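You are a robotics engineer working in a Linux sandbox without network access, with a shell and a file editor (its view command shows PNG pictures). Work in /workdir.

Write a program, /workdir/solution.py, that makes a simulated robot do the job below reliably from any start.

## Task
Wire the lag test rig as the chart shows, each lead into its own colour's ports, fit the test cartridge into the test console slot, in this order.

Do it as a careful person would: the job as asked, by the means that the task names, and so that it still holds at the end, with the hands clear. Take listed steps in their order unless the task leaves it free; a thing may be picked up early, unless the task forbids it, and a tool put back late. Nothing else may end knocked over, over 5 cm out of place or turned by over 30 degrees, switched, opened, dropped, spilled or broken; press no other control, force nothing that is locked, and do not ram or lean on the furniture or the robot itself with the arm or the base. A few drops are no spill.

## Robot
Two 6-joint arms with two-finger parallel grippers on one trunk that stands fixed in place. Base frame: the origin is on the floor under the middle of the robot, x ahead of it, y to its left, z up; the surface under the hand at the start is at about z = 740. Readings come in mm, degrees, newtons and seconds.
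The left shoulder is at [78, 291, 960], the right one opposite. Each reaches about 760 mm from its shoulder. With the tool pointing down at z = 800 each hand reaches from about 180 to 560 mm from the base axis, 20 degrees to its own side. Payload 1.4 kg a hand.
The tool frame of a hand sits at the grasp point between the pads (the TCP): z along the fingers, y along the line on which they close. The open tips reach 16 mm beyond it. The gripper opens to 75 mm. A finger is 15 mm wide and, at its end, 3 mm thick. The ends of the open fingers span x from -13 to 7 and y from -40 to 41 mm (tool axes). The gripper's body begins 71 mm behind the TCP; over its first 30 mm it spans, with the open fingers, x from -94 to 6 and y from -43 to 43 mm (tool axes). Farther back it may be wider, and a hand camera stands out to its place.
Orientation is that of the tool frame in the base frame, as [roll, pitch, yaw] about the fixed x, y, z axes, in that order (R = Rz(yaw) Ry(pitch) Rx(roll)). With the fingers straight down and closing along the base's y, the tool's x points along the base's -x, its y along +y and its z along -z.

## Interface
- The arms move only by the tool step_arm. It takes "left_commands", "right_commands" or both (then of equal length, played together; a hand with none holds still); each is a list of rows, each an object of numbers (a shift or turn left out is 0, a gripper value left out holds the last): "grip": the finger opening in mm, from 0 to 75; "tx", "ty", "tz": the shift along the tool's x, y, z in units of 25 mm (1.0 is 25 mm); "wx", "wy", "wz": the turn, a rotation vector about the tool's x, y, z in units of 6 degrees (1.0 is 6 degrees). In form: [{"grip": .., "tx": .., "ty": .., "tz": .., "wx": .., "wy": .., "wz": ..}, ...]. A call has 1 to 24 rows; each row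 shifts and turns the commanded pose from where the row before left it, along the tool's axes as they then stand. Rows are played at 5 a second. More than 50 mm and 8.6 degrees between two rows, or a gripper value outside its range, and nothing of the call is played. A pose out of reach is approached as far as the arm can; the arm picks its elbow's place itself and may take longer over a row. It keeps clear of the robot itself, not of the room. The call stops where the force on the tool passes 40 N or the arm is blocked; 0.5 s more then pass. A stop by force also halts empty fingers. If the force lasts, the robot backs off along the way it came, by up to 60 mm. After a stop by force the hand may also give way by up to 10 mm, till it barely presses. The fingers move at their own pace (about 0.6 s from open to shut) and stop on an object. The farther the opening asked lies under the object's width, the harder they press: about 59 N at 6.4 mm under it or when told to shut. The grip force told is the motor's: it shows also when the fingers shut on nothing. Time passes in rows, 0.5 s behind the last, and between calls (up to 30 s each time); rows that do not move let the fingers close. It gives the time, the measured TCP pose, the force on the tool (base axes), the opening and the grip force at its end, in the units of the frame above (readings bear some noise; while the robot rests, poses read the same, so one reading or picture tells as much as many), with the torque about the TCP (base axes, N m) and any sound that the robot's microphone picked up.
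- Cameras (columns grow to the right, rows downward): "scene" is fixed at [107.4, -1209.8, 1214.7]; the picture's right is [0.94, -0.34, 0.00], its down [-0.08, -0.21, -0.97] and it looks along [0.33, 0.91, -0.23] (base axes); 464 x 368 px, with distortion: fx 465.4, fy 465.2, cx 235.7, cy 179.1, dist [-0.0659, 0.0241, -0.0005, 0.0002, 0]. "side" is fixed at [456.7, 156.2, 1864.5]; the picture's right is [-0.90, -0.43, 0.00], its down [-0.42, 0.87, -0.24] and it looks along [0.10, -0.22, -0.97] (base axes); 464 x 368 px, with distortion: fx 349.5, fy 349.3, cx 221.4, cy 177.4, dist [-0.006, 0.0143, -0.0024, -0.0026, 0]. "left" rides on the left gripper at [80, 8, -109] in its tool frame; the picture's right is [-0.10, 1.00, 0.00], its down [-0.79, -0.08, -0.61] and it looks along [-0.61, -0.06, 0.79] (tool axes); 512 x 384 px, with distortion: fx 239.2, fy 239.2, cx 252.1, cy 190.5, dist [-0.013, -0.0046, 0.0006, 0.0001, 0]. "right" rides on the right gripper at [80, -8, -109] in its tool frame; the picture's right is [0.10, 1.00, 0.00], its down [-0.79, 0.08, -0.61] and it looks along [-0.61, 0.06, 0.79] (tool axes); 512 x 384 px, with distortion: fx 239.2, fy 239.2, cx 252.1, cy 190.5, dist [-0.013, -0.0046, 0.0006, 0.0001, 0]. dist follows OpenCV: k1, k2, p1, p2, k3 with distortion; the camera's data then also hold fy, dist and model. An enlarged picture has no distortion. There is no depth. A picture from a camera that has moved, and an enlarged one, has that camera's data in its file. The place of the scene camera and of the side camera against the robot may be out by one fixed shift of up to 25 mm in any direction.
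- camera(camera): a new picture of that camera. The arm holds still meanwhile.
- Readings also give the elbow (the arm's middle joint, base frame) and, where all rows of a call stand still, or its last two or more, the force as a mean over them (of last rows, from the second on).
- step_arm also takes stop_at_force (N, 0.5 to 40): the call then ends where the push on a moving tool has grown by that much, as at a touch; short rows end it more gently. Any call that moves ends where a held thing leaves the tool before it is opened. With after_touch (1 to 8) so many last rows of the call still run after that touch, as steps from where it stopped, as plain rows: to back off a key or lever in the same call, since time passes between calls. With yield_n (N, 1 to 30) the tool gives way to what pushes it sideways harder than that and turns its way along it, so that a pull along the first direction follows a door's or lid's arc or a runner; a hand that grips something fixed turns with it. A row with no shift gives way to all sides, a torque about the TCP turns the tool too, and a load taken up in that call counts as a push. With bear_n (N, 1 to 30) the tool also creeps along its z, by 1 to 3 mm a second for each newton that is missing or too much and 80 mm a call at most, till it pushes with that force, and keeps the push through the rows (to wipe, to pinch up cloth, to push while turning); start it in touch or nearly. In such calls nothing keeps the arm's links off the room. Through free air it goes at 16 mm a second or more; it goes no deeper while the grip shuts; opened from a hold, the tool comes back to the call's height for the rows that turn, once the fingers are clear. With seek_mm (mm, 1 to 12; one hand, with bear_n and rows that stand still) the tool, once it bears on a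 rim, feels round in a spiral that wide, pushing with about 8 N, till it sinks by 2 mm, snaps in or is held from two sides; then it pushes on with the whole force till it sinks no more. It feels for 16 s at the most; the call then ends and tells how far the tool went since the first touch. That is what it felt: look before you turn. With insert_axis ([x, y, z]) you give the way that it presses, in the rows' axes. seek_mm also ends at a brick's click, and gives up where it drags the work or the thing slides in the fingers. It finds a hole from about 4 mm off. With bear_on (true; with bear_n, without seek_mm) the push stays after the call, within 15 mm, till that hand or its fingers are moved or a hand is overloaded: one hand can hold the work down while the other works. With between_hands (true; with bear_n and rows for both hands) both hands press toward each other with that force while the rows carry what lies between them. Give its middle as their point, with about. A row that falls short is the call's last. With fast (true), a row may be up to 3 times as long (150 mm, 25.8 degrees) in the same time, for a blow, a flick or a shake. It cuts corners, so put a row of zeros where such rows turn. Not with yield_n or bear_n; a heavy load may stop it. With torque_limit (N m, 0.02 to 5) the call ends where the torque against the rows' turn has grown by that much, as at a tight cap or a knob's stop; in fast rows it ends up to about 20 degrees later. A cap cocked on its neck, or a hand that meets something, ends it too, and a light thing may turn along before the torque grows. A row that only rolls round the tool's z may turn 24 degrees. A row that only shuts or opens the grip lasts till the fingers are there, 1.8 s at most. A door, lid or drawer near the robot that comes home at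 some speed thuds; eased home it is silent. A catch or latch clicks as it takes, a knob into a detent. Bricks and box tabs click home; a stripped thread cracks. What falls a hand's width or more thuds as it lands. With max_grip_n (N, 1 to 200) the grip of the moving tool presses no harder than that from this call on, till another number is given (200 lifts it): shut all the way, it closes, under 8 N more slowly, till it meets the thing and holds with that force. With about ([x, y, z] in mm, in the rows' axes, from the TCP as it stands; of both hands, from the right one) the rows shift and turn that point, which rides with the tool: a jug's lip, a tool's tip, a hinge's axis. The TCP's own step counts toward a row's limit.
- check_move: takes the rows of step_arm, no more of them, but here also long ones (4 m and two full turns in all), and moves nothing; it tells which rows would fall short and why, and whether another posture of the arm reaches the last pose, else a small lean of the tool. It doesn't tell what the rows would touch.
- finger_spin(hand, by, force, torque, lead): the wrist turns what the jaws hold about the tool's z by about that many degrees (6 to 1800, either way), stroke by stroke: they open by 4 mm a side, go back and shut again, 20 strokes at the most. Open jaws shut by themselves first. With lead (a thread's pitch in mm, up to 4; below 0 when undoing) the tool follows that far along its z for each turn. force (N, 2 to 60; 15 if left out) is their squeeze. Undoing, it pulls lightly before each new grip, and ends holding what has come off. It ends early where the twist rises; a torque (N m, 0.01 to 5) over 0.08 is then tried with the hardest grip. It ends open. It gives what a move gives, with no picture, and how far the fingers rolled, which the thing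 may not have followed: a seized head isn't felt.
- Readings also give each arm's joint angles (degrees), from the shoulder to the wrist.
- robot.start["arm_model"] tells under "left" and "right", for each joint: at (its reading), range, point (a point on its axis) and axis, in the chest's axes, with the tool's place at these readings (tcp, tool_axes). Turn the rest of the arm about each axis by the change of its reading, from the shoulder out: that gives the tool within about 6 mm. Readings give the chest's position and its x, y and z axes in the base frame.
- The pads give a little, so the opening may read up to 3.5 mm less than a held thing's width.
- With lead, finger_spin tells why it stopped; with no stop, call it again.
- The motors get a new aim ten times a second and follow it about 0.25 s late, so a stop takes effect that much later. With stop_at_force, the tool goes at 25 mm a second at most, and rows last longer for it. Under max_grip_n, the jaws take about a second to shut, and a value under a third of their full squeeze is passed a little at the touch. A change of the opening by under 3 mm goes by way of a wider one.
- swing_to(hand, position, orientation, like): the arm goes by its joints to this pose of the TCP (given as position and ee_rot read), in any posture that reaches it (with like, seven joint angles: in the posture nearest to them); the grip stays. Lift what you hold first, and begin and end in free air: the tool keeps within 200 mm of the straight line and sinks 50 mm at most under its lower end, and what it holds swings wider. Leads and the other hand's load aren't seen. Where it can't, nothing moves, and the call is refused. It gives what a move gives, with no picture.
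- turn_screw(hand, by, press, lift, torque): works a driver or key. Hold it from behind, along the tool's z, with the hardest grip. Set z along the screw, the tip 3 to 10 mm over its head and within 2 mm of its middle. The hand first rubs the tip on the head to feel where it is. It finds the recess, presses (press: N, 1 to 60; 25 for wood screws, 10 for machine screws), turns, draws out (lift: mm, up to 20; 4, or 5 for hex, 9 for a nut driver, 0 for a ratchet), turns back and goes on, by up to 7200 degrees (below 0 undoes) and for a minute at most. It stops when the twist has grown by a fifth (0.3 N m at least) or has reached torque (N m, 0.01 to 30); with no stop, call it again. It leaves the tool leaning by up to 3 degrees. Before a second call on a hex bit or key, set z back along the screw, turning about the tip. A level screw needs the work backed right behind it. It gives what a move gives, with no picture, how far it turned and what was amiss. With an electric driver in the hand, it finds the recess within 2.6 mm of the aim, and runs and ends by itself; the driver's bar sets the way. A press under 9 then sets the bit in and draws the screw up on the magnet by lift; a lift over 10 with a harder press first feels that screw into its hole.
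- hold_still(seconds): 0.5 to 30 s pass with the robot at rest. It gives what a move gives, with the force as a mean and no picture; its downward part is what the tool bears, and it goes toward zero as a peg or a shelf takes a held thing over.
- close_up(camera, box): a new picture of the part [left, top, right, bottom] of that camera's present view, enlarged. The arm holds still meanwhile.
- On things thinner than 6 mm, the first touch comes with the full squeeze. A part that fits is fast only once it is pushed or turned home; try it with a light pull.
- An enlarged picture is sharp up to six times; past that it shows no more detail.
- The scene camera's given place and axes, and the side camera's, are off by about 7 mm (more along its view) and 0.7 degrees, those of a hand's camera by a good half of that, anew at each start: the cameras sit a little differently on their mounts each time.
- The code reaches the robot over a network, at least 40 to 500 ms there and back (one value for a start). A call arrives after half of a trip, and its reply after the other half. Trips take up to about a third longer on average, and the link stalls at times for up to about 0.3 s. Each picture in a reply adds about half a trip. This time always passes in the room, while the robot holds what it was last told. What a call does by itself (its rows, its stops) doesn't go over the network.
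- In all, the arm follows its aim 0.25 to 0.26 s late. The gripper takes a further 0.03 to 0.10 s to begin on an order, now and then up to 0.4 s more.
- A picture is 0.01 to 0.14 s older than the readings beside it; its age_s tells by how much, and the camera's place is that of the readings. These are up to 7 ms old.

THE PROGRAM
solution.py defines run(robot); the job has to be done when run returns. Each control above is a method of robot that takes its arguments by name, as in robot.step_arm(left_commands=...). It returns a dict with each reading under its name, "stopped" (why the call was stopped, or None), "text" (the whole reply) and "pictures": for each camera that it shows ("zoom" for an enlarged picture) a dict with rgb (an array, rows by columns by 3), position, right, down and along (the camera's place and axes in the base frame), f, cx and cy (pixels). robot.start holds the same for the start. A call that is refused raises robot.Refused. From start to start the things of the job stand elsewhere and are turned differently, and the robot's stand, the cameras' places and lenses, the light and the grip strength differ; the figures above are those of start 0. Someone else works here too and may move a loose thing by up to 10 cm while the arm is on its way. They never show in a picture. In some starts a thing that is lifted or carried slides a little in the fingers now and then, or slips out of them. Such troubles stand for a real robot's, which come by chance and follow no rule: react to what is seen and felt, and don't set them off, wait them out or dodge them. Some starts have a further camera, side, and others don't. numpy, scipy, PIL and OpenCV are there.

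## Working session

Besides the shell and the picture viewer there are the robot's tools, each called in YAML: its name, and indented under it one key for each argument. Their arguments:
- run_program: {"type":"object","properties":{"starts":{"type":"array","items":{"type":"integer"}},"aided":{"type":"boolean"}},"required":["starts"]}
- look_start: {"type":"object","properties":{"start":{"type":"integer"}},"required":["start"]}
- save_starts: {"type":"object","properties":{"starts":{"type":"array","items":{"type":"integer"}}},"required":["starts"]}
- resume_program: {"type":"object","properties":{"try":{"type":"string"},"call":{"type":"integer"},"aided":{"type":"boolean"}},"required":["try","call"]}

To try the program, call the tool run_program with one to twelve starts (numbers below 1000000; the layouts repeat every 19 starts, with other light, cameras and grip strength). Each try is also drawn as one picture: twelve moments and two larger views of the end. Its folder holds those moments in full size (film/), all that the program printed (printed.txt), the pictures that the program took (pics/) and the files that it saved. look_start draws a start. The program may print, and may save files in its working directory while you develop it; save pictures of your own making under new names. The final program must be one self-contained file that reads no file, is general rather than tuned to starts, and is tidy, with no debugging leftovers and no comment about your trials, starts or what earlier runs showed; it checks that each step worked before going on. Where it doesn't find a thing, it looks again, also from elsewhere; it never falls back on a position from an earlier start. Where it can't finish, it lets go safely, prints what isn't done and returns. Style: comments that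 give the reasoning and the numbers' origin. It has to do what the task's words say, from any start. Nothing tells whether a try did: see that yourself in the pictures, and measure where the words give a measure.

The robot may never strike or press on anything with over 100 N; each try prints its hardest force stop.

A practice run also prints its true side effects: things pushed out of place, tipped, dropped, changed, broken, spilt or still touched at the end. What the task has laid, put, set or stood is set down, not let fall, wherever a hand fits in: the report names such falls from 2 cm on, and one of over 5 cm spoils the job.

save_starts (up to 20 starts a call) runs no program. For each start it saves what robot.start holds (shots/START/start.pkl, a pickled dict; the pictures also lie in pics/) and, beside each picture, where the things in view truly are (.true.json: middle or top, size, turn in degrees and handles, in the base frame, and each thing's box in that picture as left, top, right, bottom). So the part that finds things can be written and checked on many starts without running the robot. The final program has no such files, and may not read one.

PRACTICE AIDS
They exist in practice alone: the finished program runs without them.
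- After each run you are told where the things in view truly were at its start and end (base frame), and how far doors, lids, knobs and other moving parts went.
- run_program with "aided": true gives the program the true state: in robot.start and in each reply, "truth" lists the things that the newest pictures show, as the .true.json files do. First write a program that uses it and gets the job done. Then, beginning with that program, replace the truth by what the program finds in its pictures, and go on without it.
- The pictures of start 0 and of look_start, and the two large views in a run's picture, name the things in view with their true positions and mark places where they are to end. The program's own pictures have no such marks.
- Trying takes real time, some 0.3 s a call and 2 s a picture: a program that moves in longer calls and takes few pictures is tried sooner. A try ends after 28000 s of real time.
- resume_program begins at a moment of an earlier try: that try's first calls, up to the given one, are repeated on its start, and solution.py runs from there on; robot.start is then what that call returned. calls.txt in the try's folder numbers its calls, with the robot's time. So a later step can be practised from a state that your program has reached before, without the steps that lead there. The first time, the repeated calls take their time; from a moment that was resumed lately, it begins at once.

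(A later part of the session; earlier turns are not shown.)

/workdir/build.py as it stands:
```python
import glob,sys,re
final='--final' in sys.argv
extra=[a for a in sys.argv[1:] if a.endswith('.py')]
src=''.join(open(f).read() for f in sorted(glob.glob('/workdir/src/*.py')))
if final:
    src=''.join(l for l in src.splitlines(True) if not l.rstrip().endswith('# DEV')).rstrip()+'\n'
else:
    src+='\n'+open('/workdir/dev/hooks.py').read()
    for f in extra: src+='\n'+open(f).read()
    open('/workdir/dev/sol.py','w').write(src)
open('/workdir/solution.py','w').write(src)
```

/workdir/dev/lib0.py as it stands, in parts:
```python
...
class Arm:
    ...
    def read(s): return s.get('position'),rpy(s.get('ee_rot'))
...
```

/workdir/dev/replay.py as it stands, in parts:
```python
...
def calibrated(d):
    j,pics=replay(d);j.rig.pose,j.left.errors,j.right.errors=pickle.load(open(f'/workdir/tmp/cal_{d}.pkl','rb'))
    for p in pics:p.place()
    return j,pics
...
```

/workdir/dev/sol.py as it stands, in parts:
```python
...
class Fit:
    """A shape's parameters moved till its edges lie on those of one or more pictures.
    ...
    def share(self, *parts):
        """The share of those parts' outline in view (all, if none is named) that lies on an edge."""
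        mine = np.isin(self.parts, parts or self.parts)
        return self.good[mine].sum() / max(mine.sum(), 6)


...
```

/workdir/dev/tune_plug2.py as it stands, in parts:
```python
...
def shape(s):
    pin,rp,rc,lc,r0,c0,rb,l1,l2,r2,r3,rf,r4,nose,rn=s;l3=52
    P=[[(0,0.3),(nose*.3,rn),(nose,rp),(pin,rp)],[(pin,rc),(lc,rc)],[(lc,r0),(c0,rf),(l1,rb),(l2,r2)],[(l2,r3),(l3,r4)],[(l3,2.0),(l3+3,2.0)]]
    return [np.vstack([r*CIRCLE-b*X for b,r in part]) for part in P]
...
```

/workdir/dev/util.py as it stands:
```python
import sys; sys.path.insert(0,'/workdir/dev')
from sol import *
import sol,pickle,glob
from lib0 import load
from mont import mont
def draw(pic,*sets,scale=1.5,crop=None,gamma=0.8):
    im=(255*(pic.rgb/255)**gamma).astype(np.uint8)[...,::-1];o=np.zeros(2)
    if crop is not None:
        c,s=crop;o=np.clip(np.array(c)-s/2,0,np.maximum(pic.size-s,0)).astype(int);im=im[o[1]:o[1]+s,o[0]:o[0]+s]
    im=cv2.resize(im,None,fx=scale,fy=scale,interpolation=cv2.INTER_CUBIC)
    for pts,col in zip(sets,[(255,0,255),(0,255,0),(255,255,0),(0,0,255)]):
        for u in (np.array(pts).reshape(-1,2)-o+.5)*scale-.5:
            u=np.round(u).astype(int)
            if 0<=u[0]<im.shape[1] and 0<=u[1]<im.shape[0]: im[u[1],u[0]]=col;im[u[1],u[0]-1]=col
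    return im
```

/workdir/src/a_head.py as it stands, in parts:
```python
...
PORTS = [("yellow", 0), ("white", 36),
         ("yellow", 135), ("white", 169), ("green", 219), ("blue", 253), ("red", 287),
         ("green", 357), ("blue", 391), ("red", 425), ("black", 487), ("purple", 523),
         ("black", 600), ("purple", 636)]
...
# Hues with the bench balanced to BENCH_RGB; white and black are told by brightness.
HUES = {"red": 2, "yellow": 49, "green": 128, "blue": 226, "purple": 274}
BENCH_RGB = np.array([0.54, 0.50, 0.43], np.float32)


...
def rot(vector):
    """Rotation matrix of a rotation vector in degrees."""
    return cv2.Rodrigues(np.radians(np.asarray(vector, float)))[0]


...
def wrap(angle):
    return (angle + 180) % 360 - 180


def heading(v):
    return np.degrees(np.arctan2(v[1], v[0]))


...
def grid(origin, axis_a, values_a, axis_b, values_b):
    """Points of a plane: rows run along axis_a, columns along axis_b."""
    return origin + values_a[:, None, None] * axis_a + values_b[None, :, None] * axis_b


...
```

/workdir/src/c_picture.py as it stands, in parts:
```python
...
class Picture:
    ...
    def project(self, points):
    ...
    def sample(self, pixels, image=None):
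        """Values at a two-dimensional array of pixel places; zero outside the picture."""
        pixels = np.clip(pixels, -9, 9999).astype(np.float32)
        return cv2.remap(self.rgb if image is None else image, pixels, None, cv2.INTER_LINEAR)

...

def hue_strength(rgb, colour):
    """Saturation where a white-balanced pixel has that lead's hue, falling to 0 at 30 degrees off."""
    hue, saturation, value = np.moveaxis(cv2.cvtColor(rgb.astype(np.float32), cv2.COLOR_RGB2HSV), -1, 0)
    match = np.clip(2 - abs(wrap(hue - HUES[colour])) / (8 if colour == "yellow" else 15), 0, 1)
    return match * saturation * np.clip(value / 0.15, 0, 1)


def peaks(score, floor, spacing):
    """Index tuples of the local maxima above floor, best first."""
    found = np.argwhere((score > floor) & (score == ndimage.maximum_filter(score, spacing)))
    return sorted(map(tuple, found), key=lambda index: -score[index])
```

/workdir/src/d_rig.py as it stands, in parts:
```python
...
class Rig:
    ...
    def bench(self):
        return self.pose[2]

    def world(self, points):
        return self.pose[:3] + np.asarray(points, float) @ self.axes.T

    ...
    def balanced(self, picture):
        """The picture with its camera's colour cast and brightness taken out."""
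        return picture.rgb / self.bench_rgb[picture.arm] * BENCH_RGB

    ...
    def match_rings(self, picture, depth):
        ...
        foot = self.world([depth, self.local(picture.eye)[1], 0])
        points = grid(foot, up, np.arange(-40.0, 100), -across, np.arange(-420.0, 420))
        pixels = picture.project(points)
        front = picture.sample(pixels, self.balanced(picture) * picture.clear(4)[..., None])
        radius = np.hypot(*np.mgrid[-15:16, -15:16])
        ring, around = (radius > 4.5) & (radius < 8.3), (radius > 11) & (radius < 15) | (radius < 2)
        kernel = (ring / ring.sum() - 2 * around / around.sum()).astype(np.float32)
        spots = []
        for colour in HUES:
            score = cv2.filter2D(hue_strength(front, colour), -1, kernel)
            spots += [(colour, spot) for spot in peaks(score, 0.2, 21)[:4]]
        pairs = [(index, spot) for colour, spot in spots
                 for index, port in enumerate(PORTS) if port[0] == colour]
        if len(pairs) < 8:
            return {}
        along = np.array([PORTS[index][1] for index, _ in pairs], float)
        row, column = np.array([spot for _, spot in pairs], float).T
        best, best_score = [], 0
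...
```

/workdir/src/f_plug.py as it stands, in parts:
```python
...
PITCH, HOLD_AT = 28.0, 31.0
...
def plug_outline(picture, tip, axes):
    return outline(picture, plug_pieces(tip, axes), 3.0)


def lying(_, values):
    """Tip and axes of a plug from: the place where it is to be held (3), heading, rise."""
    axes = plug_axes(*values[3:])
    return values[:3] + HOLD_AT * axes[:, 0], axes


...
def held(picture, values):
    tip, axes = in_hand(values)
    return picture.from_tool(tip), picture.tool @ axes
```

```bash
cd /workdir; python3 - <<'EOF'
s=open('src/a_head.py').read()
s=s.replace('''HUES = {"red": 2, "yellow": 49, "green": 128, "blue": 226, "purple": 274}
''','''HUES = {"red": 2, "yellow": 49, "green": 128, "blue": 226, "purple": 274}
COLOURS = list(dict(PORTS))
''')
s=s.replace('''def heading(v):''','''def ramp(value, zero, one):
    """0 at the first limit, 1 at the second, and level beyond them."""
    return np.clip((value - zero) / (one - zero), 0, 1)


def heading(v):''')
open('src/a_head.py','w').write(s)
s=open('src/c_picture.py').read()
a=s.index('def hue_strength');b=s.index('def peaks')
s=s[:a]+'''def hsv(rgb):
    return np.moveaxis(cv2.cvtColor(rgb.astype(np.float32), cv2.COLOR_RGB2HSV), -1, 0)


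def hue_strength(rgb, wanted):
    """Saturation where a balanced pixel has that hue. Yellow is near the bench's, so it is narrow."""
    hue, saturation, value = hsv(rgb)
    width = 8 if wanted == HUES["yellow"] else 15
    return ramp(abs(wrap(hue - wanted)), 2 * width, width) * saturation * ramp(value, 0, 0.15)


def colour_maps(rgb, scale):
    """From 0 to 1, how much each pixel of a balanced picture looks like each lead, or the bench."""
    rgb = cv2.GaussianBlur(rgb.astype(np.float32), (0, 0), 0.6)
    ratio = rgb / BENCH_RGB
    light = ratio.mean(-1) + 0.01
    cool = (ratio[..., 2] - ratio[..., 0]) / light      # 0 on the beige bench, 0.2 on white or grey
    plain = ramp(np.ptp(ratio, axis=-1) / light, 0.14, 0.08)
    # The light varies twofold across the bench, so brightness is judged against the bench nearby.
    nearby = [ndimage.uniform_filter(image, int(70 * scale)) + 1e-3 for image in (plain * light, plain)]
    light, saturation = light * nearby[1] / nearby[0], hsv(rgb)[1]
    maps = {colour: ramp(hue_strength(rgb, hue) - 0.12 * (colour == "yellow"), 0.18, 0.38)
            for colour, hue in HUES.items()}
    maps["white"] = ramp(cool, 0.05, 0.11) * ramp(saturation, 0.22, 0.14) * ramp(light, 0.95, 1.2)
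    maps["black"] = ramp(saturation, 0.4, 0.25) * ramp(light - 0.7 * np.clip(cool, 0, 0.2), 0.5, 0.36)
    maps["bench"] = plain * ramp(light, 0.35, 0.5)
    return maps


'''+s[b:]
open('src/c_picture.py','w').write(s)
s=open('src/d_rig.py').read()
s=s.replace('''        for colour in HUES:
            score = cv2.filter2D(hue_strength(front, colour), -1, kernel)''','''        for colour, hue in HUES.items():
            score = cv2.filter2D(hue_strength(front, hue), -1, kernel)''')
open('src/d_rig.py','w').write(s)
s=open('src/f_plug.py').read()
s=s.rstrip()+'''


def patch(backs, sides):
    """Level points that far behind a plug's tip and to its sides, from where it is to be held."""
    return np.array([(HOLD_AT - back, side, 0) for back in backs for side in sides], float)


def find_plugs(picture, maps, colour, region):
    """Rough poses (as for lying) of plugs of that colour among a level grid of points, best first.

    A plug is a thick piece of its colour with bare flanks, the cable behind and gold ahead.
    """
    clear = picture.clear(2)
    own, gold = maps[colour] * clear, maps["yellow"] * clear
    thick = cv2.GaussianBlur(picture.sample(picture.project(region), own), (0, 0), 2)
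    thick -= cv2.GaussianBlur(thick, (0, 0), 9)
    spots = region[thick > max(0.25, np.sort(thick, None)[-600])]
    if not len(spots):
        return []
    yaws = np.arange(-180, 180, 7.5)
    turns = np.array([rot(yaw * Z) for yaw in yaws])

    def mean(image, backs, sides):
        points = spots[:, None, None] + patch(backs, sides) @ turns.transpose(0, 2, 1)
        values = picture.sample(picture.project(points.reshape(len(spots), -1, 3)), image)
        return values.reshape(points.shape[:3]).mean(2)

    flanks = [mean(own, (20, 28, 36, 44), [side]) for side in (-9, 9)]
    score = (0.7 * mean(own, (20, 25, 30, 35, 38), (-4, 0, 4)) + 0.3 * mean(own, (43, 48, 54, 60), [0])
             - 0.3 * np.maximum(*flanks) - 0.7 * np.minimum(*flanks)
             - 0.3 * mean(own, (2, 7, 11), (-3, 0, 3)) + 0.1 * mean(gold, (14, 16), (-2, 0, 2)))
    found = []
    while score.max() > 0.45 and len(found) < 5:
        spot, turn = np.unravel_index(score.argmax(), score.shape)
        found.append((score.max(), np.r_[spots[spot], yaws[turn], 0]))
        offset = (spots - spots[spot]) @ turns[turn]
        score[(abs(offset[:, 0]) < 22) & (abs(offset[:, 1]) < 8)] = 0
    return found


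'''
open('src/f_plug.py','w').write(s)
EOF
python3 build.py; cd dev; cat > t9.py <<'EOF'
from replay import *
import time
COL=dict(red=(0,0,255),yellow=(0,255,255),green=(0,200,0),blue=(255,60,0),purple=(255,0,160),white=(255,255,255),black=(0,0,0),bench=(110,140,150))
def paint(maps):
    im=np.full(maps['red'].shape+(3,),90.)
    for c in ['bench']+COLOURS: im+=maps[c][...,None]*(np.array(COL[c])-im)
    return im.astype(np.uint8)
if __name__=='__main__':
  ims=[]
  for d,ns in (('008_start1',(18,19,13,52)),('008_start2',(18,7)),('008_start15',(34,23)),('008_start7',(40,7))):
    j,pics=calibrated(d);rig=j.rig
    for p in pics:
        if p.n in ns:
            t=time.time();region=rig.world(grid(6*Z,X,np.arange(-300,-8,1.5),Y,np.arange(-760,120,1.5)))
            maps=colour_maps(rig.balanced(p),p.focal[0]/280);pts=[];o=[]
            for c in COLOURS:
                for s,v in find_plugs(p,maps,c,region):
                    f=Fit([(p,p.clear(1))],lying,plug_outline,v,[4,4,1.5,6,3],2.5);o.append(f'{c[:3]} {s:.2f}/{f.share():.2f}');pts.append(p.project(plug_outline(p,*lying(p,f.values))[0]))
            print(d,p.n,round(time.time()-t,1),o)
            ims+=[draw(p,np.vstack(pts+[[0,0]]),scale=.85),cv2.resize(paint(maps),None,fx=.85,fy=.85)]
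  ims+=[ims[0]*0]*(-len(ims)%4);cv2.imwrite('/workdir/tmp/a.png',np.vstack([np.hstack(ims[i:i+4]) for i in range(0,len(ims),4)]))
EOF
python3 t9.py
```

```text
008_start1 18 0.5 ['red 1.09/0.97', 'red 0.75/0.60', 'bla 1.08/0.70', 'bla 1.05/0.77', 'bla 0.64/0.51', 'bla 0.61/0.51', 'pur 0.99/0.83', 'pur 0.96/0.81', 'pur 0.56/0.51', 'pur 0.54/0.48', 'pur 0.53/0.44']
008_start1 19 0.9 ['yel 0.74/0.42', 'gre 1.08/0.83', 'gre 1.08/0.97', 'gre 0.67/0.47', 'gre 0.66/0.38', 'gre 0.62/0.49', 'blu 1.00/0.89', 'blu 1.00/0.93', 'blu 0.71/0.38', 'blu 0.69/0.55', 'blu 0.64/0.48', 'red 1.09/0.95', 'red 1.08/0.99', 'red 0.75/0.51', 'red 0.73/0.43', 'red 0.71/0.54', 'bla 1.08/0.81', 'bla 0.66/0.58', 'bla 0.63/0.62', 'pur 0.95/0.81', 'pur 0.57/0.48', 'pur 0.53/0.43', 'pur 0.50/0.48']
008_start1 52 0.5 ['yel 1.07/0.89', 'yel 1.06/0.97', 'yel 0.80/0.56', 'yel 0.79/0.49', 'yel 0.78/0.31', 'whi 0.98/0.91', 'whi 0.98/0.91', 'whi 0.80/0.32', 'whi 0.62/0.29', 'whi 0.59/0.28', 'blu 0.65/0.54']
008_start2 18 0.5 ['red 1.01/0.91', 'red 0.75/0.52', 'red 0.73/0.50', 'red 0.66/0.34', 'red 0.66/0.40', 'bla 1.01/0.83', 'bla 0.99/0.92', 'bla 0.64/0.52', 'bla 0.53/0.34', 'bla 0.50/0.28', 'pur 1.03/0.92', 'pur 0.63/0.62']
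008_start15 23 0.7 ['yel 0.94/0.96', 'gre 0.98/0.96', 'gre 0.53/0.58', 'blu 1.00/0.98', 'blu 1.00/0.98', 'blu 0.65/0.40', 'blu 0.64/0.42', 'red 1.00/0.95', 'red 1.00/0.95', 'red 0.77/0.59', 'red 0.74/0.64', 'red 0.74/0.61', 'bla 0.48/0.45', 'pur 0.63/0.33', 'pur 0.47/0.50']
008_start15 34 0.8 ['yel 1.10/0.98', 'yel 1.10/1.00', 'yel 0.72/0.58', 'yel 0.67/0.51', 'yel 0.64/0.58', 'whi 1.03/0.94', 'whi 1.01/1.00', 'whi 0.64/0.65', 'whi 0.54/0.64', 'whi 0.53/0.64', 'blu 1.03/0.96', 'blu 0.66/0.39', 'blu 0.58/0.75', 'bla 0.77/0.50', 'bla 0.71/0.56', 'bla 0.67/0.45', 'bla 0.60/0.29', 'bla 0.56/0.33']
008_start7 40 0.4 ['whi 1.01/0.90', 'whi 0.70/0.31', 'whi 0.68/0.42', 'whi 0.67/0.95', 'whi 0.65/0.39', 'bla 0.79/0.46', 'bla 0.78/0.51', 'bla 0.47/0.41', 'bla 0.46/0.47']
```

View /workdir/tmp/a.png

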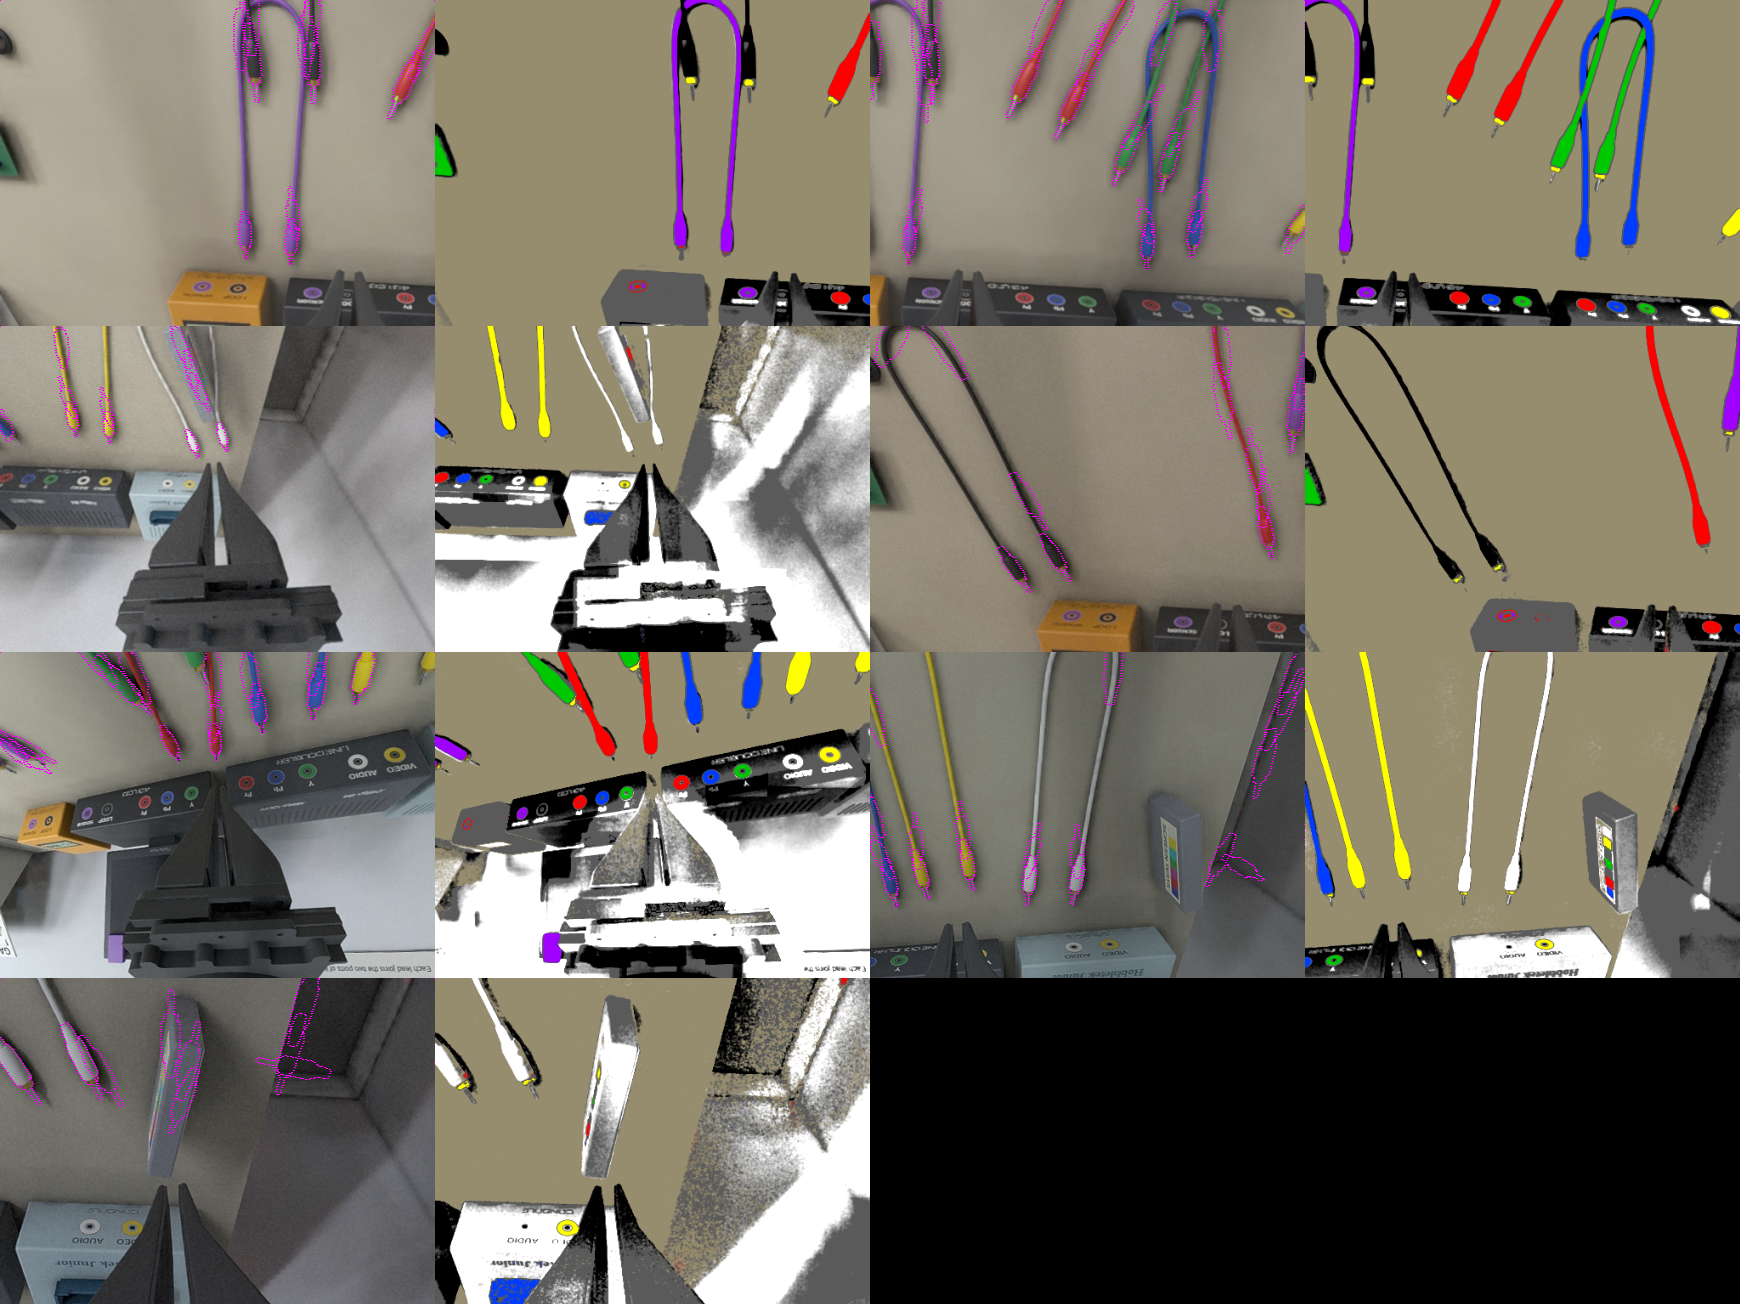

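```bash
cd /workdir/dev; cat > t10.py <<'EOF'
from replay import *
j,pics=calibrated('008_start15');rig=j.rig;ims=[]
for p in pics:
    if p.n in (59,29,12,14,23,6):
        S=[]
        for x in (40,55,70):
            c=np.array([[x,-345,66],[x,-535,66],[x,-535,215],[x,-345,215],[x,-345,66]],float)
            S.append(p.project(rig.world(np.vstack([np.linspace(a,b,60) for a,b in zip(c,c[1:])]))))
        ims.append(draw(p,*S,scale=1.15))
print([p.n for p in pics])
ims+=[ims[0]*0]*(-len(ims)%3);cv2.imwrite('/workdir/tmp/a.png',np.vstack([np.hstack(ims[i:i+3]) for i in range(0,len(ims),3)]))
EOF
sed -i 's/(59,29,12,14,23,6)/(59,29,13,15,23,11)/' t10.py; python3 t10.py
```

```text
[4, 6, 8, 10, 12, 14, 16, 19, 21, 23, 25, 27, 29, 31, 33, 34, 35, 37, 39, 41, 42, 43, 46, 47, 49, 50, 52, 53, 55, 56, 58, 59]
```

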